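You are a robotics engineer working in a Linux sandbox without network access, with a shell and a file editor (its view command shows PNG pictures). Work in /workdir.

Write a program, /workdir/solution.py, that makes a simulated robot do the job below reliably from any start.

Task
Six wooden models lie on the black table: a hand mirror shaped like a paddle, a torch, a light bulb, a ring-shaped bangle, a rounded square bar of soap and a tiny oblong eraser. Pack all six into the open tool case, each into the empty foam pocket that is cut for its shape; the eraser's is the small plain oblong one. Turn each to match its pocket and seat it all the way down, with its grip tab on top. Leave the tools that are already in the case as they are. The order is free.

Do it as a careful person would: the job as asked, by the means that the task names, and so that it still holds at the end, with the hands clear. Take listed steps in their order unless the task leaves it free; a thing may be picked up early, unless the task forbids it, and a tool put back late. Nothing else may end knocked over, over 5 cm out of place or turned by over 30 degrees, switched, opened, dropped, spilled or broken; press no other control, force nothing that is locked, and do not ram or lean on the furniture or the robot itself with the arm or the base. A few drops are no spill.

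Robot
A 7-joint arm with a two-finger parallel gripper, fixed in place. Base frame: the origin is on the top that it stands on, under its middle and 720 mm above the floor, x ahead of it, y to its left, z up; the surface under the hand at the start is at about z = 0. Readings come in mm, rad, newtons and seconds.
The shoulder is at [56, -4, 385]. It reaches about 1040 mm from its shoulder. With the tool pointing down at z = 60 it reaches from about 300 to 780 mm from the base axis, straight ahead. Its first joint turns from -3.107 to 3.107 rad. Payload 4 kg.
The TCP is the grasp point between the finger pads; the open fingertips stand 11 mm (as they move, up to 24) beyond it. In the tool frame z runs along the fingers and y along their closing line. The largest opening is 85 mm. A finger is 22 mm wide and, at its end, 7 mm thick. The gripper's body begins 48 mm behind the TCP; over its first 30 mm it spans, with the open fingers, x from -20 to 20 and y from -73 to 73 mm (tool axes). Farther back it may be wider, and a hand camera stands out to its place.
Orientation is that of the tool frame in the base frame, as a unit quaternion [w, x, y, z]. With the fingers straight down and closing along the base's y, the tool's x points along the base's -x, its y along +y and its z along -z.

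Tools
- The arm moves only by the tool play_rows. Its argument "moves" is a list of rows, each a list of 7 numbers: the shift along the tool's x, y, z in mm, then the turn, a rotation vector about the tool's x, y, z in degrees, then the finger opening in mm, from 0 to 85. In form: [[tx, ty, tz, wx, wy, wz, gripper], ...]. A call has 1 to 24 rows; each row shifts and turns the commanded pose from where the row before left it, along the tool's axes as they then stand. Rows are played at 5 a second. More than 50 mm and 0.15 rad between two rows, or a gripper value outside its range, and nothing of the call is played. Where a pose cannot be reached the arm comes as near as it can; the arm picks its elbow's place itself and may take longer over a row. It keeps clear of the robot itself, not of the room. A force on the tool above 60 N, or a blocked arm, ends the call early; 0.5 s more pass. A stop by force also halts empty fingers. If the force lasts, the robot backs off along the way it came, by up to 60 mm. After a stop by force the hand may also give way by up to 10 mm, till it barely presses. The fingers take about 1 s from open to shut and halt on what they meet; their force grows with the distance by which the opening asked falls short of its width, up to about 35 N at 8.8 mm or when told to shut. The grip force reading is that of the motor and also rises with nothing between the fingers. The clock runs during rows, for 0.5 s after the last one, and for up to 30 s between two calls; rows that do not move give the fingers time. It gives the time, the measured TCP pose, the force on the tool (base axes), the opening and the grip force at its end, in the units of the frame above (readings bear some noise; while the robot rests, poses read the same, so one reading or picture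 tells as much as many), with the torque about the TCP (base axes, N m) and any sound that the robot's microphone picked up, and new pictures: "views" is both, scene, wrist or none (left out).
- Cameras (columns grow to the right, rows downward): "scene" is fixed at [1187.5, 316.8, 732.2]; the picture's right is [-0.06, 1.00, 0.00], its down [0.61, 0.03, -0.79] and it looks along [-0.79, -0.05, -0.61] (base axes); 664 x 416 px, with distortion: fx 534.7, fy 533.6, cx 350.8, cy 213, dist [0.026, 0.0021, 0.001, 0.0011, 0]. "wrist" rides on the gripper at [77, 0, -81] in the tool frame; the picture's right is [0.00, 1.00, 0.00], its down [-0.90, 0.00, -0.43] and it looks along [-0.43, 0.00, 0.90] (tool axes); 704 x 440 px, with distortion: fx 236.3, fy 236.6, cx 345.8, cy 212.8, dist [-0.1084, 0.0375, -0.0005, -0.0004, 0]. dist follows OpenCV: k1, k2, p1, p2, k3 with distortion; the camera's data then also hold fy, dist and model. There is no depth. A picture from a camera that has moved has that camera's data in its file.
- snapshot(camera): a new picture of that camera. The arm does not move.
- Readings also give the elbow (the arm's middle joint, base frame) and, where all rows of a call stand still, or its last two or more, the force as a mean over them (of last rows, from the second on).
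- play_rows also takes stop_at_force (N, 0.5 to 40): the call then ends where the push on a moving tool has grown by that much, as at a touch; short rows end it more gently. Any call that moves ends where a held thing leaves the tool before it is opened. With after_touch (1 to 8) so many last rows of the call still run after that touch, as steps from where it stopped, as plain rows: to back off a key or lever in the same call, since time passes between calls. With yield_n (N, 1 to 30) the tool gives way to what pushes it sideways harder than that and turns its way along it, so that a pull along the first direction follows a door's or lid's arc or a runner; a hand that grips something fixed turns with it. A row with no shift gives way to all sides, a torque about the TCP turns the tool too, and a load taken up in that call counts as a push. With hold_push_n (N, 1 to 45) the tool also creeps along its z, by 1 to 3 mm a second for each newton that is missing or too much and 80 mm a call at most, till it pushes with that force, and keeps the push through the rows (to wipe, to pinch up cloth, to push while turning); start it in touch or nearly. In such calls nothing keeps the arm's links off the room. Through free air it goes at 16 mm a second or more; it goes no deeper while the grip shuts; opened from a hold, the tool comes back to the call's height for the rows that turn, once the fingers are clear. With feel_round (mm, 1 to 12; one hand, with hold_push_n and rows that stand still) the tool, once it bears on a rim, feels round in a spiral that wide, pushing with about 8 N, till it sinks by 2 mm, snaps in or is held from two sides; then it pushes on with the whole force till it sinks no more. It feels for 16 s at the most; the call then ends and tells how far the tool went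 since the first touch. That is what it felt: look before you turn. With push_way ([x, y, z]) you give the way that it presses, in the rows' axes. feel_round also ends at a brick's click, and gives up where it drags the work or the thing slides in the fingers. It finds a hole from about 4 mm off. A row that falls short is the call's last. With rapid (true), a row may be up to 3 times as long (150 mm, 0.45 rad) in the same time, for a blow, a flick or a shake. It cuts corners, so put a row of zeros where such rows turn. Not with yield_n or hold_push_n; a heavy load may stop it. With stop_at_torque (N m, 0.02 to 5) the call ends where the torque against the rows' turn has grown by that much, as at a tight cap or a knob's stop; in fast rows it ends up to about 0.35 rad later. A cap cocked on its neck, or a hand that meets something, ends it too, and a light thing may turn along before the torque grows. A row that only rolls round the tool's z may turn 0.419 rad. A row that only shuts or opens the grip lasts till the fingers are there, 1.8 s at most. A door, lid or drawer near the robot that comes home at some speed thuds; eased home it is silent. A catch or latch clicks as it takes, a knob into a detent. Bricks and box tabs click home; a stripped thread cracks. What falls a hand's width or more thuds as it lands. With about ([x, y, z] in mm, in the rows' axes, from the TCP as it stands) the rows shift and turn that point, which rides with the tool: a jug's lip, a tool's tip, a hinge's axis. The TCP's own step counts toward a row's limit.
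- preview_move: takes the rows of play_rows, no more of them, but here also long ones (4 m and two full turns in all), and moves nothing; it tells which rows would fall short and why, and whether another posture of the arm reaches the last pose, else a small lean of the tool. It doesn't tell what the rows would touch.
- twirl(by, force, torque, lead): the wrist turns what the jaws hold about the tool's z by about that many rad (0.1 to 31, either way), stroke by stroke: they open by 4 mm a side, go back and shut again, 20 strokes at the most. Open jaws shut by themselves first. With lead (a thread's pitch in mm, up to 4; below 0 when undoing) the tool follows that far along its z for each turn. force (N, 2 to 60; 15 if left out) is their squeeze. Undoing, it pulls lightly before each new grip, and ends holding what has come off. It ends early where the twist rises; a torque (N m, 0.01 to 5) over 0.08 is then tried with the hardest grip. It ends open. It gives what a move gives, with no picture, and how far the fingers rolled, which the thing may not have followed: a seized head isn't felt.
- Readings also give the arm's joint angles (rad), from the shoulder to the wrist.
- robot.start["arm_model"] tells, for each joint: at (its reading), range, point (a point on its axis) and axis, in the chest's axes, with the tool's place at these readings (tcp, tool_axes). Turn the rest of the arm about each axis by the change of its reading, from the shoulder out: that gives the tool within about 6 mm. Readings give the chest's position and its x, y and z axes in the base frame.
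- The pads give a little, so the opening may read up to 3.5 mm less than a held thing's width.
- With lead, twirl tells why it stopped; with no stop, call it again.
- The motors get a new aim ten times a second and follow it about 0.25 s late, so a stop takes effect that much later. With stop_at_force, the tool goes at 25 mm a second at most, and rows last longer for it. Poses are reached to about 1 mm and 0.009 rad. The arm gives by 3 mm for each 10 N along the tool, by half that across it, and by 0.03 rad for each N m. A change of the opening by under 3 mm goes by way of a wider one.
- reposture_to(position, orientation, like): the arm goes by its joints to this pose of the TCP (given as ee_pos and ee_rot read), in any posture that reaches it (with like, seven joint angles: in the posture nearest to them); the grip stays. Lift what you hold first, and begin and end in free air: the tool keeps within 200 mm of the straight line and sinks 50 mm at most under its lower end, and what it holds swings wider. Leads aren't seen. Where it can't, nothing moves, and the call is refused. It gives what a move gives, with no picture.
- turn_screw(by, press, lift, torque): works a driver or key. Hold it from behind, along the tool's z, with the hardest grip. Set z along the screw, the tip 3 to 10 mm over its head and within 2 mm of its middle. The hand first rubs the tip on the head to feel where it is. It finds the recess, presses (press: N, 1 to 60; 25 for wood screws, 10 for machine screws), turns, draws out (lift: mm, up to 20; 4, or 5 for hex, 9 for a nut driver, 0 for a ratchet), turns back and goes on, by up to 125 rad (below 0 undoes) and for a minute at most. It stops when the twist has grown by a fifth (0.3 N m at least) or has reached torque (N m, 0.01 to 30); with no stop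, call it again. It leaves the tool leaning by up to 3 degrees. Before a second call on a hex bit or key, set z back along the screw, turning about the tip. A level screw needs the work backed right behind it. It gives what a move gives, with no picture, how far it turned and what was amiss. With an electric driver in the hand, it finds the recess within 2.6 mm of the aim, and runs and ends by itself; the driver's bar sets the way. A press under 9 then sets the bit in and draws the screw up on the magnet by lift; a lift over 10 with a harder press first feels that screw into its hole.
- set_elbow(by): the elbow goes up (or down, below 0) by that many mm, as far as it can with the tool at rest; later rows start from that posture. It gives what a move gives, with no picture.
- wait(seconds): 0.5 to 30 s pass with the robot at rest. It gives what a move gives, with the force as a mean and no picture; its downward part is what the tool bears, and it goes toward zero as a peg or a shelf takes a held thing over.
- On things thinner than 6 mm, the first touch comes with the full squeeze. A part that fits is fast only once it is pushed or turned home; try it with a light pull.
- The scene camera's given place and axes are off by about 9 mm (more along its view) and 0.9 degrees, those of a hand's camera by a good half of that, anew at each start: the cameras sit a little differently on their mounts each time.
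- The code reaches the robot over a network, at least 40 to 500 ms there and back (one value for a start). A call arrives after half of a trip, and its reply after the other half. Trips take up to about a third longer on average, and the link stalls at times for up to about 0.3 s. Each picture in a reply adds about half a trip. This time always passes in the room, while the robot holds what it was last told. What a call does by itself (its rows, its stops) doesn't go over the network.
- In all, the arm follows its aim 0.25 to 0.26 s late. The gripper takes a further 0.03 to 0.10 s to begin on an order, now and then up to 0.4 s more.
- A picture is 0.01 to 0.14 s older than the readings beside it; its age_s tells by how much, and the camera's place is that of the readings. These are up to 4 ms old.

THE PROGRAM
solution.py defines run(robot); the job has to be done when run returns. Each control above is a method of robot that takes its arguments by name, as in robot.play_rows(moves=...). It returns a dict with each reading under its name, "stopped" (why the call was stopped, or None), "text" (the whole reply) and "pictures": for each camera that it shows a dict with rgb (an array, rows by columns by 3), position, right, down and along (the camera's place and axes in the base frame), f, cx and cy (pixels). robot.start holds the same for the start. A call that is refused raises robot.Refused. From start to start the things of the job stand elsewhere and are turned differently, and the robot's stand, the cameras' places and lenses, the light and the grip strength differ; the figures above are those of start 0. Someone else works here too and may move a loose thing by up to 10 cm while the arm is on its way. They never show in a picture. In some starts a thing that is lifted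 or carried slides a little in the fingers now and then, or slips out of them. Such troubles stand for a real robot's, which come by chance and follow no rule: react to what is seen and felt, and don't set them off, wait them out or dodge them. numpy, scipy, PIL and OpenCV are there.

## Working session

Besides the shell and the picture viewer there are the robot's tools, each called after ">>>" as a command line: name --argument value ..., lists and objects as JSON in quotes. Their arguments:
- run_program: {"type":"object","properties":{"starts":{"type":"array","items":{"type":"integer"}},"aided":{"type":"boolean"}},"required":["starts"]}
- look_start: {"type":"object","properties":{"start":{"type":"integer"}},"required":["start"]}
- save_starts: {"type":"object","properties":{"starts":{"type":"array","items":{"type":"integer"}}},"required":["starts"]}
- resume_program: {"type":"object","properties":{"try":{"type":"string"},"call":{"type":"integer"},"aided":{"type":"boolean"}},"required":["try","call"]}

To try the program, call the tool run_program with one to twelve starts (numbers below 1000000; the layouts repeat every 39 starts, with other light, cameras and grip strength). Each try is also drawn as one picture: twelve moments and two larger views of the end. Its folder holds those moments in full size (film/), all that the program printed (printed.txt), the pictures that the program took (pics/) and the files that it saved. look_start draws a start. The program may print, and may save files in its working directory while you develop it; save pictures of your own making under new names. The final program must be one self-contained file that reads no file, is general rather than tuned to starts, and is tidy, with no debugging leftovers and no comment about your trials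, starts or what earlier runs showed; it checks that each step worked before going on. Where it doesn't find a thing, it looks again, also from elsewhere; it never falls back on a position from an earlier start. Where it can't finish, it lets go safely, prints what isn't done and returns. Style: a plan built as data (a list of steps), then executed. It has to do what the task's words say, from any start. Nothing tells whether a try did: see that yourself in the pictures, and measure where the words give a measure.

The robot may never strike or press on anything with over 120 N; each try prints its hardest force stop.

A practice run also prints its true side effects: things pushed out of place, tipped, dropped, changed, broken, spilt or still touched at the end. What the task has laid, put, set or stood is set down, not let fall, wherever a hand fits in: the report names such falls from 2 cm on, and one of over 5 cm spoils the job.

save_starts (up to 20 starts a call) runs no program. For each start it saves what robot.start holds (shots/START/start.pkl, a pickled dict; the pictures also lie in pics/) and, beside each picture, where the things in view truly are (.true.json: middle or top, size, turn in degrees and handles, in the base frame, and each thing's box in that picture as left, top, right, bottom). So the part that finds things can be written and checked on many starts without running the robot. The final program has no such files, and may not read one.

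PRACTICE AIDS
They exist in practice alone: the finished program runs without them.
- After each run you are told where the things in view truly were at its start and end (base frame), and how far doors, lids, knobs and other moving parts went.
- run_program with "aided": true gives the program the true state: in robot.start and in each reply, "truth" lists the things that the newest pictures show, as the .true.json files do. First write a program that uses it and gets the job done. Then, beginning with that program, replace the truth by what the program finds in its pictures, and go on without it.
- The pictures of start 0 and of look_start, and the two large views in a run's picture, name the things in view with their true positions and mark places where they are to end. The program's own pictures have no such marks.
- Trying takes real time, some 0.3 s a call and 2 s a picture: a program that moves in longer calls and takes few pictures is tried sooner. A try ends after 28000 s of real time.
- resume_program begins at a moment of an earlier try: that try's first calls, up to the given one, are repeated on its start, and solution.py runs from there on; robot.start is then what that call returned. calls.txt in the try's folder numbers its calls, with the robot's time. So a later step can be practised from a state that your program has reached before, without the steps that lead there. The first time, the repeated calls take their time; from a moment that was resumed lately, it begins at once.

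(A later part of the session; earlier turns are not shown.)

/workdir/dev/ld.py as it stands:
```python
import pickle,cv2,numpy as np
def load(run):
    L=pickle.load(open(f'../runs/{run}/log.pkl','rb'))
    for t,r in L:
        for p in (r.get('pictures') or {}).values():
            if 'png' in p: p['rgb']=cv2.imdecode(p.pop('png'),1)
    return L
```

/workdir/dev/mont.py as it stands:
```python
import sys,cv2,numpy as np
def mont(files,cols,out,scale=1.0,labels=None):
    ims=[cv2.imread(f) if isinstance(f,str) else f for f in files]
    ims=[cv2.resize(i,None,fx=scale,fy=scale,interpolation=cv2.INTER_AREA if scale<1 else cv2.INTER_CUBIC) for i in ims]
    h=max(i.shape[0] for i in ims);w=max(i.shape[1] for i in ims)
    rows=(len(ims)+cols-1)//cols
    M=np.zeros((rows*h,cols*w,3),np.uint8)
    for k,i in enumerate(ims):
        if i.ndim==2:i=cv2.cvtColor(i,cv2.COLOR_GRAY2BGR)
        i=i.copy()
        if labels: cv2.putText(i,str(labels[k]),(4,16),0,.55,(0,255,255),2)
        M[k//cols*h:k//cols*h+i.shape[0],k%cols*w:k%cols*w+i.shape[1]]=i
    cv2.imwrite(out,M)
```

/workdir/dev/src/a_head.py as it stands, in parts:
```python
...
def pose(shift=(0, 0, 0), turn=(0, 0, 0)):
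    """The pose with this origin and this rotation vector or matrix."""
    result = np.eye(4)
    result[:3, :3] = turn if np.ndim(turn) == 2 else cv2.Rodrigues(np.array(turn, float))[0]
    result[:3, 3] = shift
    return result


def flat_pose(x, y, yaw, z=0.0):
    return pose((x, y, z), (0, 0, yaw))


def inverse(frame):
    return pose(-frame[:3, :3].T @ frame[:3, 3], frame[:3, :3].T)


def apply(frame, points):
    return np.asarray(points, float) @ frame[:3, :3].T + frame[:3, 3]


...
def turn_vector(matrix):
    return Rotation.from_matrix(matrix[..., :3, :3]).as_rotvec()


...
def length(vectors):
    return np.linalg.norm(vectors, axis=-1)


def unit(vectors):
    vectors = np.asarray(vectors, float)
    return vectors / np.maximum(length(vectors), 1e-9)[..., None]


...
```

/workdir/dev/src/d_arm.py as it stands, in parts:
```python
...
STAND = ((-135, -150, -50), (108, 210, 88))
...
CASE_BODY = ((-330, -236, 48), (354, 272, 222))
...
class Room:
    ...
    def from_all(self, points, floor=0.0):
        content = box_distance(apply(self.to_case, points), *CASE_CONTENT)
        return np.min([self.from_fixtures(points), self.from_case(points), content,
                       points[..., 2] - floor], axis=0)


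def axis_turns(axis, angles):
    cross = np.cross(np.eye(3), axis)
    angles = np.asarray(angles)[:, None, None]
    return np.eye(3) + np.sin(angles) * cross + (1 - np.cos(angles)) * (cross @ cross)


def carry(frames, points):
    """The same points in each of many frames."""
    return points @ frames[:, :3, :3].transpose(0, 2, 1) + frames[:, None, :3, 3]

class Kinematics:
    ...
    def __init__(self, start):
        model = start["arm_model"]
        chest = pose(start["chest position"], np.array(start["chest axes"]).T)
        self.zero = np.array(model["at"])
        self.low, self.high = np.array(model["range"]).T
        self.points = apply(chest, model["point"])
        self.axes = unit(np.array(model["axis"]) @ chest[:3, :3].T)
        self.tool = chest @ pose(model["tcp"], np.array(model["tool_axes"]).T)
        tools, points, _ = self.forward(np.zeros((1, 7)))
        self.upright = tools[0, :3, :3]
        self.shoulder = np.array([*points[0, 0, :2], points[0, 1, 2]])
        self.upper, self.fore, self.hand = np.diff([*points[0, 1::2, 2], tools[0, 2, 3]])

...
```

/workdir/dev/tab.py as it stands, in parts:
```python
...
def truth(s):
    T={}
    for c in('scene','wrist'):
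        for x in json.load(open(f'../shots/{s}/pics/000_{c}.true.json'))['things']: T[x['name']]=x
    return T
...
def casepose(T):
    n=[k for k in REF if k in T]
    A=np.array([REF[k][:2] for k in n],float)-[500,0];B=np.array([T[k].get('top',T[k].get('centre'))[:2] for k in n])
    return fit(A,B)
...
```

View /workdir/dev/m1.png

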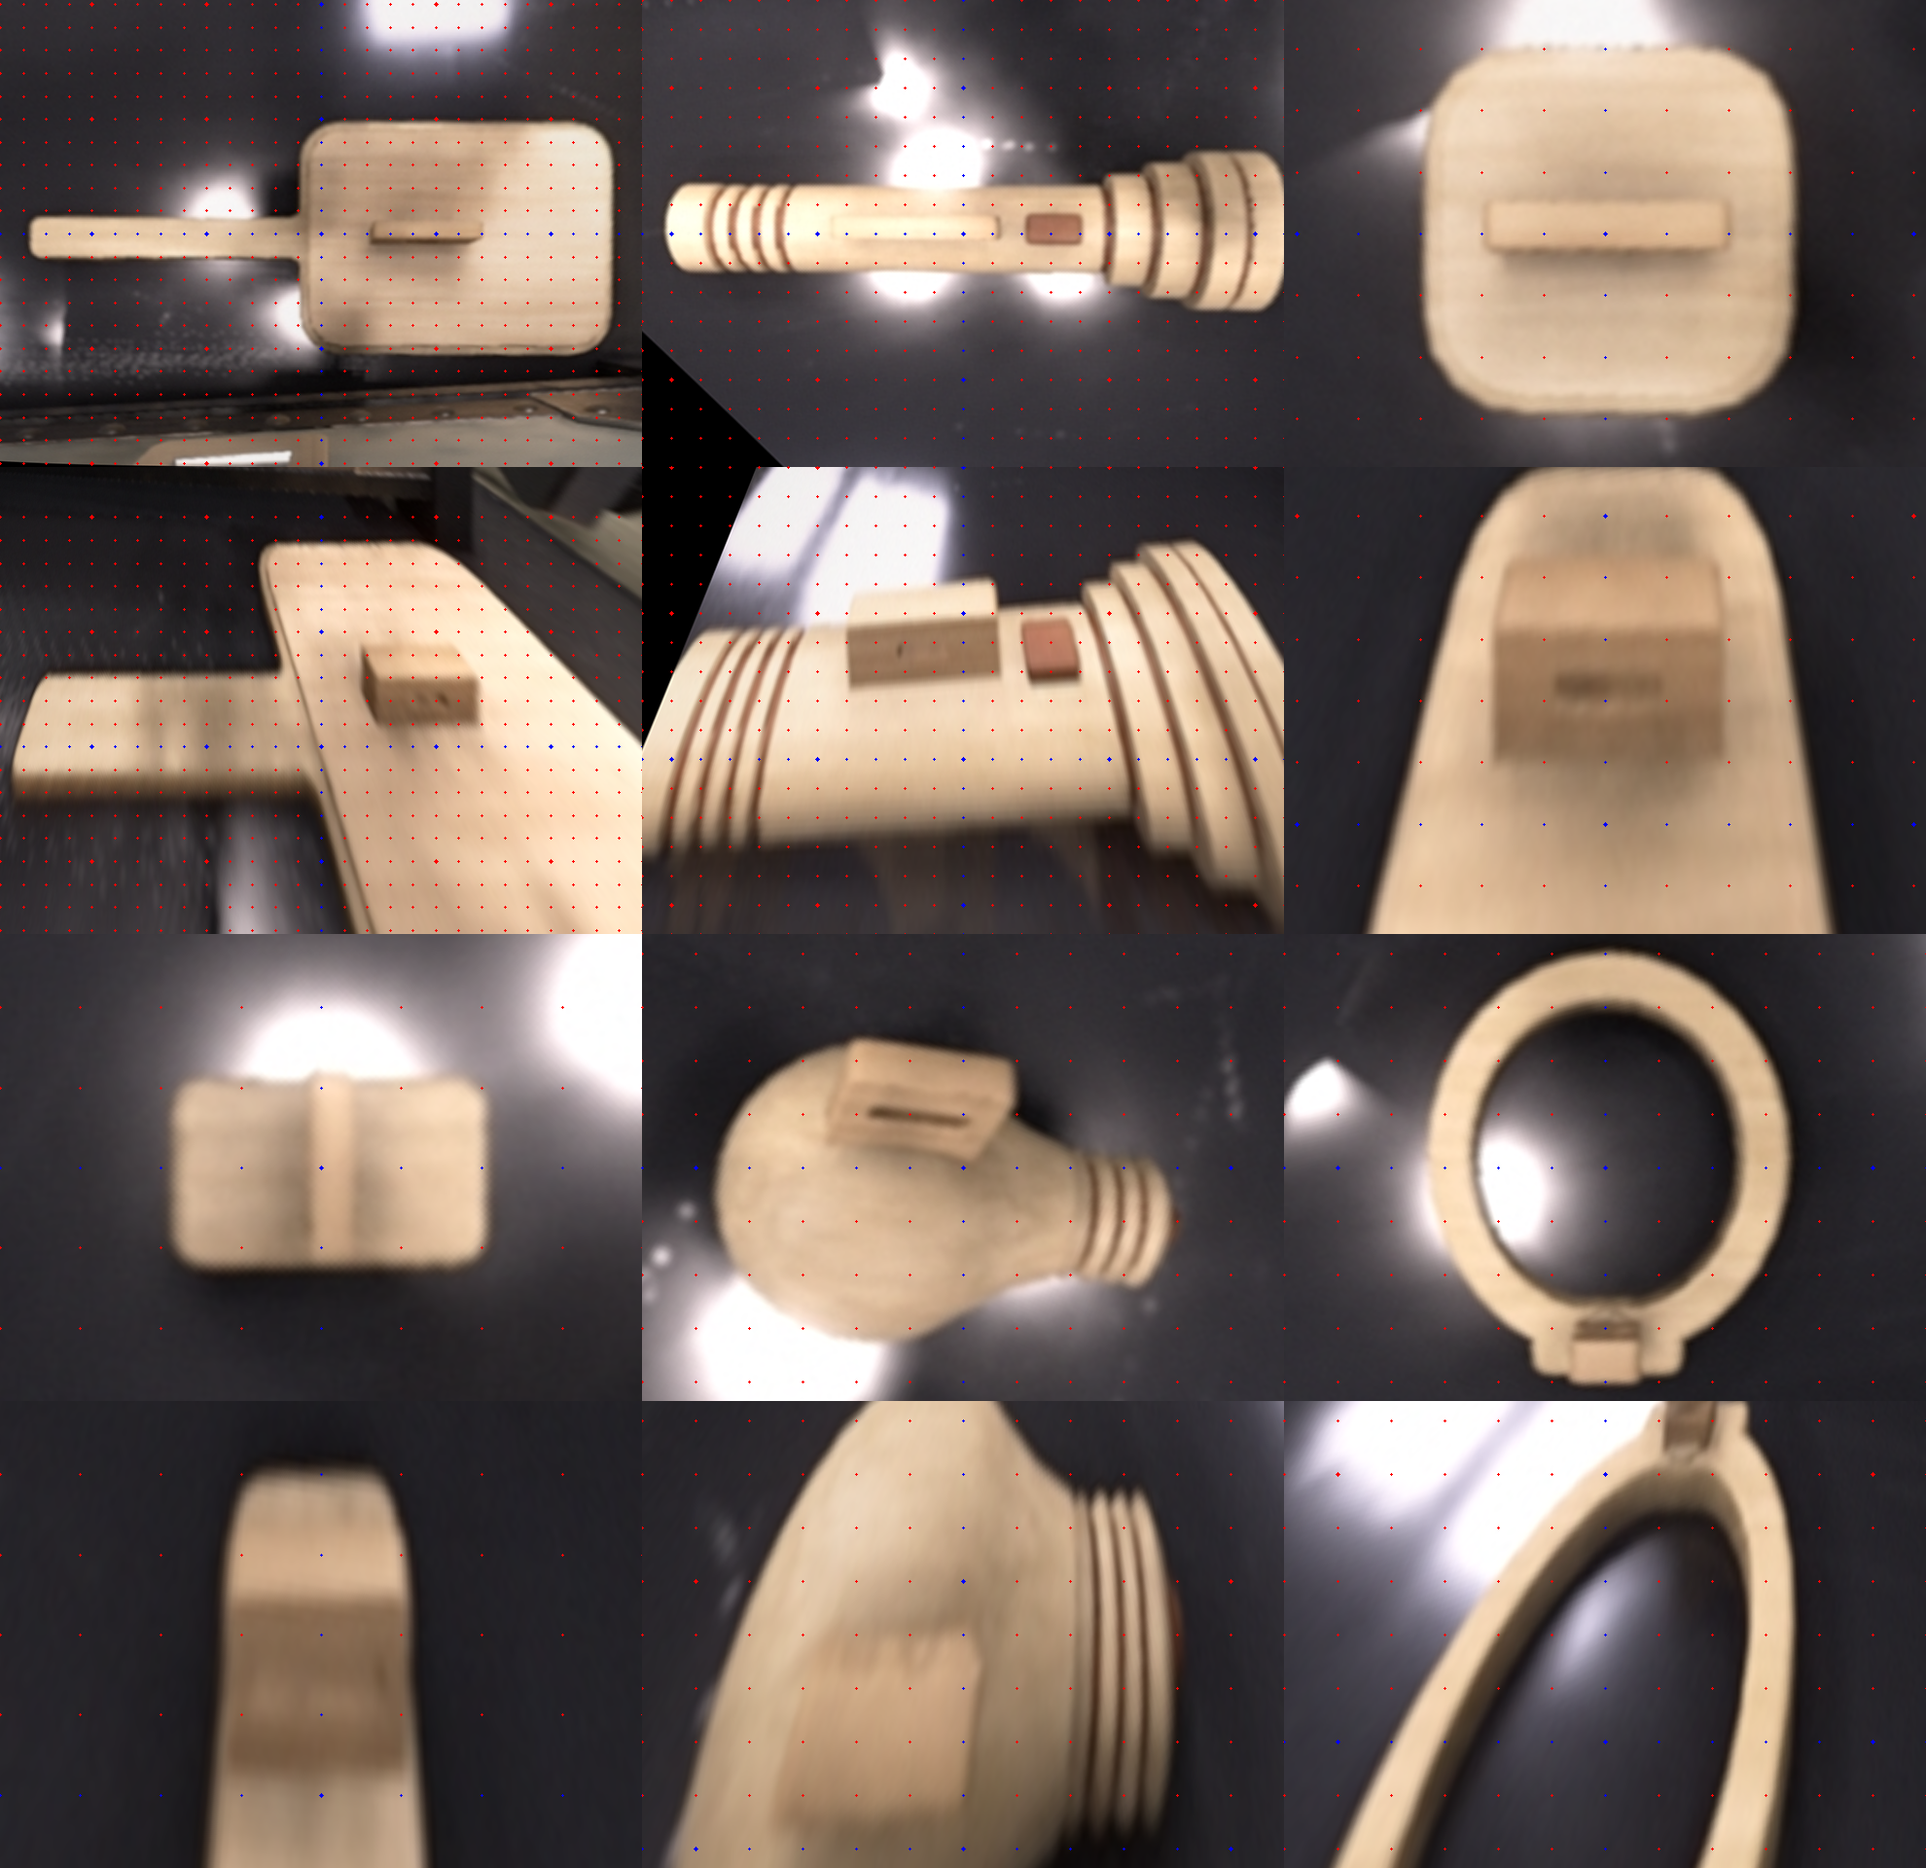

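```bash
cd /workdir/dev; cat > src/b_shapes.py <<'E'

# ------------------------------------------------------------- shapes of the models and foam

def arc(x, y, radii, first=0, last=360, count=25):
    angles = np.radians(np.linspace(first, last, count))
    return np.column_stack([np.cos(angles), np.sin(angles)]) * radii + (x, y)


def oblong(x0, x1, y0, y1, radius):
    """A rectangle with round corners, anticlockwise."""
    x0, x1, y0, y1 = x0 + radius, x1 - radius, y0 + radius, y1 - radius
    corners = [(x1, y1), (x0, y1), (x0, y0), (x1, y0)]
    return np.vstack([arc(x, y, radius, 90 * k, 90 * k + 90, 5) for k, (x, y) in enumerate(corners)])


def both_sides(half):
    """An outline from its half with positive y, listed towards negative x."""
    half = np.array(half, float)
    return np.vstack([half, half[::-1] * (1, -1)])


def prism(outline, *heights):
    return np.array([(x, y, z) for z in heights for x, y in outline], float)


def block(low, high):
    return np.array(list(itertools.product(*zip(low, high))), float)


def turned(*profile):
    """A solid round the x axis, from pairs of x and radius."""
    return np.array([(x, y, z) for x, radius in profile for y, z in arc(0, 0, radius)[:-1]])


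@dataclass(eq=False)
class Shape:
    """A model, standing on z = 0 with its tab up and along x."""
    name: str
    body: list                  # convex parts, as their corners
    tab: np.ndarray             # pose of the middle of the tab's top
    tab_size: tuple             # length, thickness, height
    pocket: np.ndarray          # outline of its pocket
    seat: np.ndarray            # its pose in the case when packed
    symmetry: int = 1           # in how many turns it fits the pocket
    axle: np.ndarray = None     # frame whose x is the axis on which it can roll
    parts: list = field(init=False)
    corners: np.ndarray = field(init=False)

    def __post_init__(self):
        long, thick, high = self.tab_size
        tab = apply(self.tab, block((-long / 2, -thick / 2, -high), (long / 2, thick / 2, 0)))
        self.parts = [*self.body, tab]
        self.corners = np.vstack(self.parts)


def mirror_shape(a=-10, b=130, w=52, r=18, h=15, e=-130, hw=9, hh=14, tx=46, tz=36, tl=44, tt=7, th=20):
    body = [prism(oblong(a, b, -w, w, r), 0, h), prism(oblong(e, 0, -hw, hw, 4), 0, hh)]
    pocket = both_sides([*arc(112, 34, 21, 0, 90, 6), *arc(8, 34, 21, 90, 180, 6), (-13, 12),
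                         *arc(-125, 4, 8, 90, 180, 4)])
    return Shape("mirror", body, pose((tx, 0, tz)), (tl, tt, th), pocket, flat_pose(-6, -96.8, 0, 189))


def torch_shape(az=21, ap=.062, e=-99, r0=15, x1=49, r1=19, x2=63, r2=23, x3=77, r3=26.5, x4=99, tx=-12, tz=35, tl=52, tt=7, th=20):
    axle = pose((0, 0, az), (0, -ap, 0))
    body = [apply(axle, turned((x, radius), (x4, radius)))
            for x, radius in ((e, r0), (x1, r1), (x2, r2), (x3, r3))]
    pocket = both_sides([(102, 29.4), (73, 29.4), (43, 19.8), (-102, 19.8)])
    return Shape("torch", body, axle @ pose((tx, 0, tz)), (tl, tt, th), pocket,
                 flat_pose(142, 155.6, np.pi, 173), axle=axle)


def bulb_shape(az=28, cx=-16, r=28, x1=8, r1=18, x2=22, r2=13, x3=37, r3=12, x4=44, r4=5, tx=-12, tz=49, tl=28, tt=7, th=21):
    axle = pose((0, 0, az))
    body = [turned(*arc(cx, 0, r, 180, 60, 10), (x1, r1)), turned((x1, r1), (x2, r2)),
            turned((x2, r2), (x3, r3), (x4, r4))]
    pocket = both_sides([(47.5, 13), (44, 15.5), (20, 16.5), (12, 20), *arc(-17, 0, 31, 55, 180, 10)])
    return Shape("bulb", [apply(axle, part) for part in body], axle @ pose((tx, 0, tz)), (tl, tt, th),
                 pocket, flat_pose(71, 79, np.radians(-128), 165), axle=axle)


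def bangle_shape(cy=1.5, a=33.5, b=38, ia=25, ib=29, h=14, lw=14, ly=-39.5, lh=14, ty=-34, tz=32, tl=12, tt=7, th=18):
    outer, inner = arc(0, cy, (a, b)), arc(0, cy, (ia, ib))
    body = [prism([*outer[k:k + 2], *inner[k:k + 2]], 0, h) for k in range(len(outer) - 1)]
    body.append(prism(oblong(-lw, lw, ly, -29, 3), 0, lh))
    pocket = np.array([*arc(0, 1.5, (36.7, 41), -62, 242), (-17, -39), (-13, -42.5), (13, -42.5), (17, -39)])
    return Shape("bangle", body, pose((0, ty, tz)), (tl, tt, th), pocket,
                 flat_pose(-14, -2.1, np.radians(60), 191))


def soap_shape(w=31, r=18, h=19, c=2, cz=3, tz=39, tl=36, tt=7, th=20):
    body = [np.vstack([prism(oblong(-w, w, -w, w, r), cz, h - cz),
                       prism(oblong(c - w, w - c, c - w, w - c, r - c), 0, h)])]
    return Shape("soap", body, pose((0, 0, tz)), (tl, tt, th), oblong(-34, 34, -34, 34, 21),
                 flat_pose(80, -0.9, 0, 185), symmetry=4)


def eraser_shape(a=12, b=20, r=4, h=12, tz=31, tl=22, tt=5, th=19):
    return Shape("eraser", [prism(oblong(-a, a, -b, b, r), 0, h)], pose((0, 0, tz)), (tl, tt, th),
                 oblong(-20, 20, -31.7, 31.7, 8), flat_pose(-96, -46.9, 0, 193), symmetry=2)


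SHAPES = {shape.name: shape for shape in (mirror_shape(), torch_shape(), bulb_shape(),
                                          bangle_shape(), soap_shape(), eraser_shape())}
FOAM_TOP = 209
FOAM = oblong(-314.5, 340.5, -221, 254, 1)
OTHER_POCKETS = [
    oblong(-235, -137.3, -137.6, -120.1, 4),
    oblong(-118.8, -40.4, -136.2, -120.5, 4),
    np.array([(-194.4, -5.6), (-64.8, -5.6), (-64.8, 37.4), (-96, 37.4), (-96, 54.6), (-163.2, 54.6),
              (-163.2, 37.4), (-194.4, 37.4)]),
    np.array([*arc(146.2, 105.3, 23.2, -57, 237, 15), *arc(146.2, -35, 24.5, 121, 243, 8), (140.5, -53),
              (140.5, -32), (151.9, -32), (151.9, -53), *arc(146.2, -35, 24.5, -63, 59, 8)]),
]
PACKED_TOOLS = [
    oblong(-241, -146, -74, -12, 5),
    oblong(-117, -15, 135, 175, 1),
    np.array([(-228, 148), (-117, 142), (-117, 168), (-228, 162)]),
    np.array([*arc(-211, 80.5, 32.5, 30, 330, 15), *arc(-12, 82.5, 34, 208, 335, 8), (-18, 69), (-26, 82.5),
              (-18, 96), *arc(-12, 82.5, 34, 25, 152, 8)]),
    np.array([(186.5, 116), (186.5, -85), (177, -105), (144, -103), (149, -121), (171, -133), (203, -138),
              (251, -136), (251, -101), (212, -107), (212, 116)]),
    np.array([(237, 100), (237, -40), (246, -66), (257, -40), (257, 100)]),
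]

E
cat > src/c_vision.py <<'E'

# ------------------------------------------------------------------------------------ vision

def tool_pose(reading):
    return pose(reading["ee_pos"], Rotation.from_quat(np.roll(reading["ee_rot"], -1)).as_matrix())


def picture_pose(picture):
    axes = np.column_stack([picture["right"], picture["down"], picture["along"]])
    return pose(picture["position"], Rotation.from_matrix(axes).as_matrix())


def sample(image, pixels):
    """Interpolated values at a 2-D array of pixel places."""
    return cv2.remap(image, pixels.astype(np.float32), None, cv2.INTER_LINEAR,
                     borderMode=cv2.BORDER_REPLICATE)


def disc(radius):
    return cv2.getStructuringElement(cv2.MORPH_ELLIPSE, (2 * radius + 1,) * 2)


def fill(image, outline, value=1):
    cv2.fillPoly(image, [np.round(np.reshape(outline, (-1, 2)) * 16).astype(np.int32)], value, shift=4)


def hull(points):
    """Indices of the convex hull, anticlockwise as a picture shows it."""
    return cv2.convexHull(np.float32(points), clockwise=True, returnPoints=False)[:, 0]


def ramp(values, low, high):
    return np.clip((values - low) / (high - low), 0, 1)


def fingertip(gap):
    """How far the fingertips stand beyond the TCP."""
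    return np.interp(gap, (0, 20, 40, 60, 85), (24, 23.7, 22, 18.6, 11))


def hand_parts(gap):
    """The parts of the hand that its own camera sees, in the tool's frame."""
    tip, inner = fingertip(gap), gap / 2
    knuckle = block((-14, inner, tip - 52), (14, inner + 27, tip - 37))
    finger = [block((-11, inner, tip - 39), (11, inner + 8, tip)), knuckle,
              np.vstack([knuckle * (1.4, 1, 1) - (0, 0, 3), block((-20, 0, -80), (20, 70, -62))])]
    return finger + [part * (1, -1, 1) for part in finger] + [block((-38, -38, -90), (38, 38, -66))]


@dataclass
class Camera:
    """What is learnt about a camera: where it sits on its carrier, and its colour cast."""
    mount: np.ndarray
    blue_gain: float = 1.03


class View:
    """One picture, and the pose of what carries its camera."""

    def __init__(self, picture, camera, carrier, gap=None):
        self.rgb = np.asarray(picture["rgb"], np.float32)
        self.camera, self.carrier, self.gap = camera, carrier, gap
        self.focal = np.array([picture["f"], picture.get("fy", picture["f"])])
        self.centre = np.array([picture["cx"], picture["cy"]])
        self.lens = picture.get("dist", np.zeros(5))
        self.develop()

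    @property
    def eye(self):
        return self.carrier @ self.camera.mount

    def develop(self):
        """Works out the maps of wood, of shade and of the pixels that the hand leaves free."""
        red, blue = self.rgb[..., 0], self.rgb[..., 2]
        warmth = red - self.camera.blue_gain * blue
        white = (self.rgb.min(2) > 205).astype(np.uint8)
        # Glare fades out in a halo, whereas overexposed wood ends sharply.
        fringe = cv2.dilate(white, disc(2)) == 0
        halo = cv2.dilate((fringe & (blue > 125) & (warmth < -3)).astype(np.uint8), disc(3)) > 0
        to_halo, to_other = (cv2.distanceTransform((~seeds).astype(np.uint8), cv2.DIST_L2, 3)
                             for seeds in (halo, fringe & ~halo))
        pale = ramp(red, 120, 240) * (~fringe & (to_other < to_halo))
        self.wood = np.maximum(ramp(warmth, 5, 40), pale).astype(np.float32)
        self.shade = -2.5 * np.log(cv2.GaussianBlur(blue + self.rgb[..., 1], (0, 0), 0.6) + 30)
        covered = np.zeros(red.shape, np.uint8)
        if self.gap is not None:
            for part in hand_parts(self.gap):
                local = apply(inverse(self.camera.mount), part)
                rim = local[hull(local[:, :2] / np.maximum(local[:, 2:], 1))]
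                fill(covered, self.pixels(along_outline(rim, 3)[0]))
        covered[[0, -1]] = covered[:, [0, -1]] = 1
        self.free = 1 - cv2.dilate(covered, disc(4))

    def pixels(self, local):
        """Pixel places of points in the camera's frame."""
        flat = local[..., :2] / np.maximum(local[..., 2:], 1)
        flat = flat / np.maximum(length(flat) / 2.2, 1)[..., None]
        x, y = flat[..., 0], flat[..., 1]
        k1, k2, p1, p2, k3 = self.lens
        r = x * x + y * y
        scale = 1 + r * (k1 + r * (k2 + r * k3)) + 2 * (p1 * y + p2 * x)
        return np.stack([x * scale + p2 * r, y * scale + p1 * r], -1) * self.focal + self.centre

    def project(self, points):
        return self.pixels(apply(inverse(self.eye), points))

    def shows(self, points, room=None):
        """Which points are in the picture, and hidden by neither the hand nor the room."""
        local = apply(inverse(self.eye), points)
        limit = np.array(self.free.shape[::-1]) - 1
        place = np.clip(np.round(self.pixels(local)), 0, limit).astype(int)
        seen = (self.free[place[..., 1], place[..., 0]] > 0) & (local[..., 2] > 20)
        return seen & ~room.hides(self.eye[:3, 3], points) if room else seen


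def along_outline(corners, step, drawn=None):
    """Evenly spaced points on a closed outline, with its direction at each."""
    sides = np.roll(corners, -1, 0) - corners
    spans = length(sides if drawn is None else np.roll(drawn, -1, 0) - drawn) + 1e-9
    ends = np.cumsum(spans)
    places = np.arange(step / 2, ends[-1], step)
    side = np.searchsorted(ends, places)
    share = 1 - (ends[side] - places) / spans[side]
    return corners[side] + share[:, None] * sides[side], unit(sides[side])


def foam_edges(outlines, layer):
    rims = [along_outline(prism(outline, FOAM_TOP), 5) for outline in outlines]
    return (*map(np.vstack, zip(*rims)), layer)


def shape_edges(shape, view, frame):
    """Points on the model's silhouette, and round the shaded faces of its tab."""
    eye = apply(inverse(frame), view.eye[:3, 3])
    to_eye = inverse(view.eye) @ frame

    def drawn(points):
        local = apply(to_eye, points)
        return np.clip(local[:, :2] / np.maximum(local[:, 2:], 10), -2.5, 2.5) * view.focal

    extent = drawn(shape.corners)
    origin, size = extent.min(0) - 4, np.ptp(extent, axis=0) + 9
    step = max(1.5, size.max() / 50)
    mask, rims = np.zeros(size[::-1].astype(int), np.uint8), []
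    for part in shape.parts:
        flat = drawn(part)
        rim = hull(flat)
        fill(mask, flat[rim] - origin)
        rims.append(along_outline(part[rim], step, flat[rim]))
    points, directions = map(np.vstack, zip(*rims))
    flat = drawn(points)
    beyond = flat + 1.8 * unit(drawn(points + 0.1 * directions) - flat)[:, ::-1] * (-1, 1) - origin
    outer = sample(mask, np.round(beyond)[None])[0] == 0 if len(points) else []
    edges = [(points[outer], directions[outer], "wood")]
    if apply(inverse(shape.tab), eye)[2] > -shape.tab_size[2]:
        for face in shape.parts[-1][[(0, 4, 5, 1), (6, 2, 3, 7), (2, 0, 1, 3), (4, 6, 7, 5)], :]:
            flat = np.float32(drawn(face))
            if -cv2.contourArea(flat, oriented=True) > 1.1 * cv2.arcLength(flat, True):
                edges.append((*along_outline(face, step, flat), "shade"))
    return edges


def find_edges(view, frame, edges, reach, room):
    """Looks across each expected edge for the step in the picture.

    Returns the visible points, their normals, the places found and each step's strength.
    """
    found = []
    for points, directions, layer in edges:
        seen = view.shows(apply(frame, points), room)
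        if not seen.any():
            continue
        points, directions = points[seen], directions[seen]
        pixels = view.project(apply(frame, points))
        normals = unit(view.project(apply(frame, points + 0.1 * directions)) - pixels)[:, ::-1] * (-1, 1)
        offsets = np.arange(-reach - 2, reach + 2.1, 0.5)
        profile = sample(getattr(view, layer), pixels[:, None] + offsets[:, None] * normals[:, None])
        steps = (profile[:, :-6] + profile[:, 1:-5] - profile[:, 5:-1] - profile[:, 6:]) / 2
        offsets = offsets[3:-3]
        best = 1 + np.argmax((np.tanh(steps) * (1 - 0.4 * (offsets / reach) ** 2))[:, 1:-1], 1)
        before, peak, after = (steps[np.arange(len(best)), best + k] for k in (-1, 0, 1))
        fine = np.clip(0.25 * (after - before) / np.maximum(2 * peak - before - after, 1e-3), -0.5, 0.5)
        places = pixels + (offsets[best] + fine)[:, None] * normals
        found.append((points, normals, places, ramp(peak, 0.12, 0.45)))
    return [np.concatenate(column) for column in zip(*found)]


@dataclass
class Fit:
    frame: np.ndarray
    score: float                # share of the expected edges that the pictures bear out
    seen: float                 # share of the expected edges that are in view


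def judge(views, edges_of, frame, room=None):
    support, expected = [np.zeros(0)], 0
    for view in views:
        edges = edges_of(view, frame)
        expected += sum(len(points) for points, _, _ in edges)
        found = find_edges(view, frame, edges, 3, room)
        if found:
            points, _, places, strength = found
            miss = length(view.project(apply(frame, points)) - places)
            slack = 0.8 + 0.6 * view.focal[0] / length(apply(frame, points) - view.eye[:3, 3])
            support.append(strength * np.exp(-0.5 * (miss / slack) ** 2))
    support = np.concatenate(support)
    return Fit(frame, support.sum() / max(len(support), 15), len(support) / max(expected, 1))


def refine(views, edges_of, frame, spread, reaches, axes=None, room=None, mount_spread=()):
    """Moves a frame till its edges meet those in the pictures.

    spread tells how far it may be off, along and about the given axes. With a mount_spread,
    the camera's mount is corrected as well.
    """
    axes = frame if axes is None else axes
    local, camera = inverse(axes) @ frame, views[0].camera
    mount, scales = camera.mount, np.array([*spread, *mount_spread], float)

    def unpack(values):
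        values = values * scales
        return (axes @ pose(values[:3], values[3:6]) @ local,
                mount @ pose(values[6:9], values[9:]) if mount_spread else mount)

    def misses(values, matches):
        placed, mounted = unpack(values)
        return np.concatenate([
            ((view.pixels(apply(inverse(view.carrier @ mounted) @ placed, points)) - places) * normals).sum(1)
            for view, (points, normals, places, _) in matches])

    values, identity = np.zeros(len(scales)), np.eye(len(scales))
    for reach in reaches:
        matches = [(view, found) for view in views
                   if (found := find_edges(view, frame, edges_of(view, frame), reach, room))]
        if not matches:
            break
        strength = np.concatenate([found[3] for _, found in matches])
        miss = misses(values, matches)
        rates = np.column_stack([(misses(values + 1e-3 * way, matches) - miss) / 1e-3 for way in identity])
        step = np.zeros(len(scales))
        for softness in (1.0, 0.5, 0.25, 0.25):
            weights = 0.5 * strength / (1 + ((miss + rates @ step) / (softness * reach)) ** 2)
            weighted = rates.T * weights
            step = -np.linalg.solve(weighted @ rates + identity, weighted @ miss + values)
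        values = values + step
        frame, camera.mount = unpack(values)
    return judge(views, edges_of, frame, room)


def grid(low, high, cell, height):
    x, y = np.meshgrid(np.arange(low[0], high[0], cell), np.arange(low[1], high[1], cell))
    return np.stack([x, y, np.full(x.shape, height)], -1)


def spot_case(view, around, radius, turns, cell):
    """The case's rough pose from its white rim and the tools in it, and how well these match."""
    low, high = FOAM.min(0) - 12, FOAM.max(0) + 12
    light = np.full(grid(low, high, cell, 0).shape[:2], 230, np.float32)
    wood = np.zeros_like(light)
    fill(light, (FOAM - low) / cell, 125)
    for outline in OTHER_POCKETS + [pocket_outline(shape) for shape in SHAPES.values()]:
        fill(light, (outline - low) / cell, 85)
    for outline in PACKED_TOOLS:
        fill(light, (outline - low) / cell, 220)
        fill(wood, (outline - low) / cell, 1)
    ground, matches = grid(low - radius, high + radius, cell, FOAM_TOP), []
    red = np.ascontiguousarray(view.rgb[..., 0])
    warmth = ramp(red - view.rgb[..., 2], 12, 45)
    for turn in turns:
        frame = around @ flat_pose(0, 0, turn)
        points = apply(frame, ground)
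        pixels, seen = view.project(points), view.shows(points)
        match = sum(cv2.matchTemplate(np.where(seen, sample(image, pixels), blank).astype(np.float32),
                                      cv2.GaussianBlur(template, (0, 0), 1), cv2.TM_CCOEFF_NORMED)
                    for image, template, blank in ((red, light, 120), (warmth, wood, 0.1)))
        _, score, _, place = cv2.minMaxLoc(match / 2)
        matches.append((frame @ flat_pose(*(np.array(place) * cell - radius), 0), score))
    return max(matches, key=lambda match: match[1])


def pocket_outline(shape):
    return apply(shape.seat, prism(shape.pocket, 0))[:, :2]

E
python - <<'E'
s=open('src/d_arm.py').read()
s=s.replace('''                       points[..., 2] - floor], axis=0)
''','''                       points[..., 2] - floor], axis=0)

    def hides(self, eye, points):
        """Which points the case or the stand hides from an eye."""
        hidden = np.zeros(points.shape[:-1], bool)
        for frame, box in ((self.to_case, CASE_BODY), (np.eye(4), STAND)):
            origin, ends = apply(frame, eye), apply(frame, points)
            crossings = [(np.array(corner) - origin) / (ends - origin + 1e-9) for corner in box]
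            enters, leaves = np.minimum(*crossings).max(-1), np.maximum(*crossings).min(-1)
            hidden |= (enters < leaves) & (enters < 1) & (leaves > 0)
        return hidden & (points[..., 2] < 150)
''')
open('src/d_arm.py','w').write(s)
E
cat > lib.py <<'E'
import glob,pickle,time,json,os
for f in sorted(glob.glob(os.path.dirname(os.path.abspath(__file__))+'/src/*.py')): exec(compile(open(f).read(),f,'exec'))
from ld import load
from mont import mont
np.set_printoptions(suppress=True,linewidth=200,precision=2)
def err(A,B):
    D=inverse(B)@A;return np.r_[D[:3,3],np.degrees(turn_vector(D))]
def mkview(r,cam,m0):
    p=r['pictures']['wrist'];return View(p,cam,pose(r['ee_pos'],picture_pose(p)[:3,:3]@m0[:3,:3].T),r['finger_gap'])
def mount0(r): return inverse(tool_pose(r))@picture_pose(r['pictures']['wrist'])
def draw(view,edges,frame,size=(400,300),room=None,zoom=None):
    P=np.vstack([e[0] for e in edges]);u=view.project(apply(frame,P));u=np.clip(u,0,view.rgb.shape[1::-1]);c=(u.min(0)+u.max(0))/2;k=zoom or min(np.array(size)/(np.ptp(u,axis=0)*1.25+16))
    M=np.array([[k,0,size[0]/2-c[0]*k],[0,k,size[1]/2-c[1]*k]]);im=cv2.warpAffine(view.rgb.astype(np.uint8)[...,::-1],M,size,flags=cv2.INTER_CUBIC)
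    for p,_,l in edges:
        W=apply(frame,p)
        for q,s in zip(view.project(W)*k+M[:,2],view.shows(W,room)): cv2.circle(im,(int(q[0]*8),int(q[1]*8)),9,(255,80,0) if not s else (0,0,255) if l=='wood' else (0,255,0),-1,cv2.LINE_AA,3)
    return im
E
cat > t1.py <<'E'
from lib import *
import tab
CE=[foam_edges(OTHER_POCKETS+[pocket_outline(s) for s in SHAPES.values()]+[FOAM],'shade')]
CW=[foam_edges(PACKED_TOOLS,'wood')]
ims=[]
for s in range(28):
    d=pickle.load(open(f'../shots/{s}/start.pkl','rb'));p=d['pictures']['scene'];th,R,t=tab.casepose(tab.truth(s));true=flat_pose(*t,th)
    v=View(p,Camera(np.eye(4)),picture_pose(p));t0=time.time()
    F,sc=spot_case(v,flat_pose(400,0,0),850,np.radians(np.arange(0,360,5)+2.3),8)
    f=refine([v],lambda *_:CE+CW,F,(20,20,.1,1e-4,1e-4,.1),(10,8,5,3,3))
    print(s,round(sc,2),err(F,true)[[0,1,5]],err(f.frame,true)[[0,1,5]],round(f.score,2),round(time.time()-t0,1))
    if s in(1,5,8,10,11,19):
        m=mount0(d);w=mkview(d,Camera(m),m);o=w.rgb[...,::-1]*.5;o[...,2]+=w.wood*127;o[...,0]+=(1-w.free)*70;ims.append(o.clip(0,255).astype(np.uint8))
L=load('004_start3');m=mount0(L[0][1]);x=np.array([-5.18,0.852,0.512,-0.647,0.36,0.247])
for t,r in [L[-4],L[-2],L[-1]]:
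    w=mkview(r,Camera(m@pose(x[:3]+[.7,0,0],x[3:]/100)),m);o=255*(w.rgb[...,::-1]/255)**.5*.7;o[...,2]+=w.wood*77;o[...,0]+=(1-w.free)*70;ims.append(o.clip(0,255).astype(np.uint8));print(r['finger_gap'],r['finger_force'])
mont(ims,3,'m1.png',.9)
E
python t1.py
```

```text
0 0.72 [26.14  0.06 -2.7 ] [19.53  6.36 -1.57] 0.55 1.5
1 0.75 [15.06  4.7  -2.7 ] [12.01 10.85 -0.44] 0.74 1.4
2 0.72 [  4.1  -21.73  -2.72] [  7.51 -15.63   0.3 ] 0.51 1.5
3 0.72 [10.99 -1.51 -2.71] [10.23 -1.88 -0.53] 0.75 1.4
4 0.74 [11.7  11.97  2.3 ] [9.64 9.83 0.66] 0.68 1.4
5 0.76 [-13.75 -37.08  -2.68] [ -9.95 -31.18  -0.69] 0.66 1.5
6 0.64 [-3.75 -4.18  2.3 ] [-1.82 -3.23  0.05] 0.82 1.5
7 0.8 [0.07 0.06 2.3 ] [-1.31  1.74  0.52] 0.65 1.6
8 0.72 [3.15 5.06 2.21] [ 1.09  1.56 -0.04] 0.77 1.5
9 0.53 [-19.56 -12.3   -2.72] [-20.72  -9.63  -0.18] 0.51 1.4
10 0.77 [-16.43  17.09  -2.64] [-12.94  21.74  -0.84] 0.7 1.7
11 0.74 [35.68 12.93  2.3 ] [29.63 11.05  0.56] 0.61 1.4
12 0.66 [ 0.39 -7.94  2.3 ] [  3.04 -10.19   0.73] 0.71 1.3
13 0.72 [ -5.35 -14.21   2.3 ] [ -7.19 -18.94   0.45] 0.6 2.0
14 0.65 [24.09  0.72  2.31] [21.51 -4.01  0.39] 0.77 2.0
15 0.77 [ -1.05 -25.54  -2.73] [ -2.67 -22.16  -0.21] 0.65 2.0
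16 0.77 [14.68 -3.41 -2.71] [15.25 -4.65 -0.2 ] 0.66 1.8
17 0.65 [ 2.92 17.17 -2.7 ] [ 3.58 19.85 -0.25] 0.79 1.9
18 0.71 [ 3.28 20.12  2.3 ] [ 3.75 18.29 -0.28] 0.51 1.5
19 0.77 [ 11.77 -10.62   2.21] [13.15 -8.09  1.33] 0.81 1.8
20 0.69 [-22.37   3.58   2.29] [-20.52   1.22   1.06] 0.54 1.3
21 0.72 [ 18.91 -33.58  -2.7 ] [ 17.45 -30.36  -0.14] 0.63 1.4
22 0.78 [-1.55 -7.63 -2.64] [-3.37 -7.4  -0.37] 0.7 1.4
23 0.71 [13.18 14.74 -2.7 ] [ 8.77 19.52 -0.7 ] 0.54 1.4
24 0.75 [-1.85 -1.98  2.3 ] [-4.82 -6.35  0.46] 0.7 1.4
25 0.74 [-5.67 -6.22  2.3 ] [ -8.79 -11.54   0.27] 0.69 1.5
26 0.71 [ -2.72 -20.12   2.37] [  2.59 -17.31   0.76] 0.65 1.4
27 0.68 [10.16 50.81 -2.7 ] [ 9.49 48.99 -1.28] 0.41 1.5
40.7 0.1
6.8 0.0
0.0 26.2
```

View /workdir/dev/m1.png

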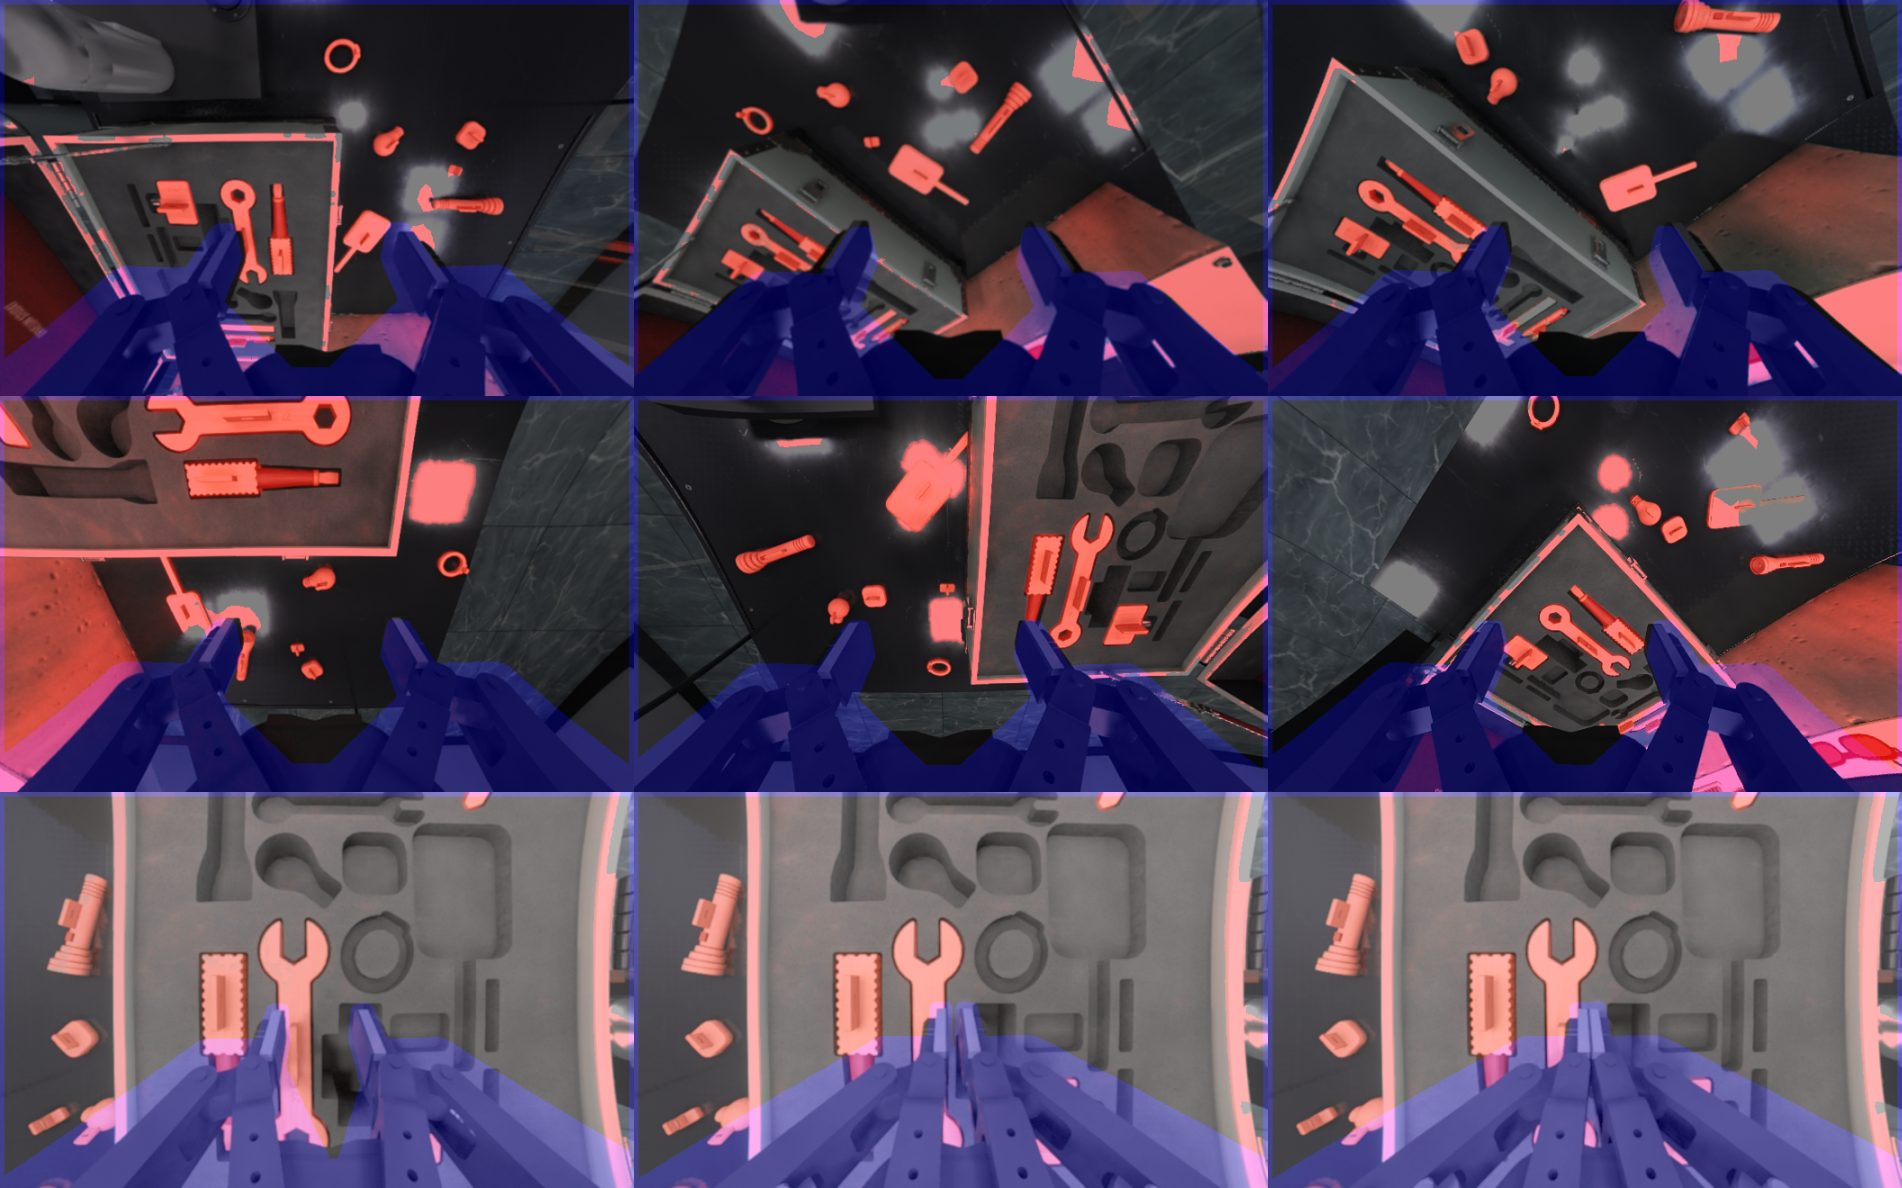

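```bash
cd /workdir/dev; python - <<'E'
s=open('src/c_vision.py').read()
a=s.index("        warmth = red - self.camera.blue_gain * blue");b=s.index("        covered = np.zeros(red.shape")
s=s[:a]+'''        warm = ramp(red - self.camera.blue_gain * blue, 5, 40)
        # Overexposed wood is as white as glare, but it ends sharply where glare fades out.
        crisp = ramp(cv2.morphologyEx(red, cv2.MORPH_GRADIENT, disc(2)), 120, 165)
        pale = ramp(red, 90, 250) * cv2.GaussianBlur(cv2.dilate(crisp, disc(3)), (0, 0), 1.5)
        self.wood = np.dstack([warm, np.maximum(warm, pale)]).astype(np.float32)
        self.solid = np.maximum(warm, ramp(red, 170, 230)).astype(np.float32)
        self.shade = -2.5 * np.log(cv2.GaussianBlur(blue + self.rgb[..., 1], (0, 0), 0.6) + 30)
'''+s[b:]
s=s.replace('''        steps = (profile[:, :-6] + profile[:, 1:-5] - profile[:, 5:-1] - profile[:, 6:]) / 2
''','''        steps = profile[:, :-6] + profile[:, 1:-5] - profile[:, 5:-1] - profile[:, 6:]
        steps = np.atleast_3d(steps).max(2) / 2
''')
a=s.index("    knuckle = block(");b=s.index("@dataclass\nclass Camera")
s=s[:a]+'''    link = np.vstack([block((-14, inner, tip - 56), (14, inner + 27, tip - 49)),
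                      block((-18, 0, -80), (18, 64, -66))])
    finger = [block((-11, inner, tip - 41), (11, inner + 8, tip)),
              block((-13, inner, tip - 52), (13, inner + 15, tip - 40)), link]
    return finger + [part * (1, -1, 1) for part in finger] + [block((-22, -30, -90), (22, 30, -47))]


'''+s[b:]
s=s.replace('"""Works out the maps of wood, of shade and of the pixels that the hand leaves free."""','"""Works out the maps of wood, of what may be wood, of shade and of what the hand leaves free."""')
open('src/c_vision.py','w').write(s)
E
cat > t2.py <<'E'
from lib import *
import inspect
CE=[foam_edges(OTHER_POCKETS+[pocket_outline(s) for s in SHAPES.values()]+[FOAM],'shade')]
CW=[foam_edges(PACKED_TOOLS,'wood')]
def calib(run,true,idx=None,nmax=99):
    L=load(run);m=mount0(L[0][1]);cam=Camera(m)
    R=[r for t,r in L[:nmax] if t=='case'];R=[R[i] for i in idx] if idx else R
    V=[mkview(r,cam,m) for r in R]
    P=apply(true,grid((-300,195),(330,240),10,209));col=np.median(np.vstack([sample(v.rgb,v.project(P))[v.shows(P)] for v in V]),0);cam.blue_gain=col[0]/col[2]
    for v in V:v.develop()
    f=refine(V,lambda *_:CE+CW,true@flat_pose(3,-3,.01),(10,10,.3,1e-3,1e-3,.05),(12,10,6),mount_spread=(5,5,6,.01,.01,.01))
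    f=refine(V,lambda *_:CE,f.frame,(10,10,.1,1e-3,1e-3,.05),(4,3,2,2),mount_spread=(5,5,6,.01,.01,.01))
    print(run,idx,err(f.frame,true),err(cam.mount,m),round(f.score,2),round(cam.blue_gain,3))
    return L,cam,m,V,f
if __name__=='__main__':
  for idx in ([0,2,4],[1,3,6],[2,5,7]): calib('004_start3',flat_pose(500,-150,0),idx);calib('004_start27',flat_pose(500,-50,0),idx,20)
  D=[calib('004_start3',flat_pose(500,-150,0)),calib('004_start27',flat_pose(500,-50,0),None,20)]
  ims=[];sets={}
  for n,k in (('wooden hand mirror','mirror'),('wooden torch','torch'),('wooden soap bar','soap'),('wooden eraser','eraser'),('wooden light bulb','bulb'),('wooden bangle','bangle')):
    sh=SHAPES[k];row=[]
    for di,(L,cam,m,_,_) in enumerate(D):
        R=[r for t,r in L if t==n and not r['stopped']]
        if not R: continue
        T={y['name']:y for y in R[0]['truth']}[n];O=flat_pose(*T['centre'][:2],np.radians(T['yaw']+90*(k=='eraser')))
        V=[mkview(r,cam,m) for r in R]
        ax=O@sh.axle if sh.axle is not None else O
        if k=='bulb' and di==0: O=ax@pose((0,-5,0),(-.6,0,0))@inverse(sh.axle)
        t0=time.time();f=refine(V,lambda v,F:shape_edges(sh,v,F),O,(5,5,.3,.3 if sh.axle is not None else .002,.03 if k=='bulb' else .002,.1),(8,6,4,3,2),axes=ax)
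        print(k,len(V),err(f.frame,O),round(f.score,2),round(f.seen,2),round(time.time()-t0,2))
        sets.setdefault(k,[]).append((V,f.frame,'table'))
        V=sorted([v for v in V if length(v.eye[:3,3]-O[:3,3])<330],key=lambda v:unit(v.eye[:3,3]-O[:3,3])[2])
        row+=[draw(v,shape_edges(sh,v,f.frame),f.frame) for v in V[:2]]
    ims+=(row+[row[0]*0]*4)[:4]
  mont(ims,4,'m1.png')
E
python t2.py
```

```text
004_start3 [0, 2, 4] [-0.6  -0.17 -0.   -0.07  0.06  0.13] [-4.14  1.96  0.16 -0.27  0.22 -0.02] 0.92 1.083
004_start27 [0, 2, 4] [-0.05  0.29 -0.29  0.04 -0.08 -0.16] [ 1.31  2.8   8.89  0.73 -0.66  0.31] 0.88 1.053
004_start3 [1, 3, 6] [-0.72  0.46  0.01  0.09  0.04 -0.42] [-3.4   1.62  0.22 -0.29 -0.1   0.44] 0.88 1.082
004_start27 [1, 3, 6] [-0.19  0.78  0.01  0.13  0.08  0.39] [ 0.56  2.48  8.55  0.61 -0.36 -0.21] 0.87 1.044
004_start3 [2, 5, 7] [-0.84  0.12  0.    0.    0.14  0.03] [-4.31  1.48  0.17 -0.32  0.19  0.06] 0.9 1.081
004_start27 [2, 5, 7] [-0.51  0.57 -0.79  0.07  0.06 -0.27] [ 1.37  1.92  8.89  0.59 -0.72  0.41] 0.89 1.046
004_start3 None [-0.57 -0.24 -0.73 -0.1   0.09 -0.05] [-4.44  0.82  0.71 -0.36  0.17  0.16] 0.89 1.08
004_start27 None [-0.23  0.2  -0.91 -0.01  0.04 -0.03] [ 0.48  1.61  9.27  0.55 -0.52  0.22] 0.87 1.047
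mirror 2 [ 0.12 -0.21 -0.34  0.01  0.04 -0.13] 0.69 1.0 0.03
mirror 3 [ 0.23  0.29 -0.23 -0.01  0.02 -0.53] 0.79 0.66 0.03
torch 9 [-0.02  0.82  0.59  0.4  -0.09 -0.3 ] 0.84 0.95 0.14
soap 9 [ 0.14  0.13  0.07 -0.02  0.   -0.18] 0.89 1.0 0.11
soap 9 [-0.14 -0.07 -0.24  0.01  0.    0.46] 0.89 1.0 0.1
eraser 9 [-0.28 -0.13 -0.55 -0.03 -0.01 -0.01] 0.8 1.0 0.08
eraser 6 [ 0.18 -0.02 -0.5  -0.01  0.01  0.5 ] 0.79 1.0 0.05
bulb 7 [-5.97  3.58 -1.76  7.81  9.82 -2.95] 0.59 1.0 0.08
bulb 5 [-4.74 -2.84 -0.46 -4.33  8.96  0.13] 0.76 1.0 0.09
bangle 9 [ 0.91  0.1  -0.15 -0.05 -0.01  0.02] 0.77 1.0 0.31
bangle 9 [ 1.01  0.43 -0.33 -0.07 -0.05  0.58] 0.79 1.0 0.19
```

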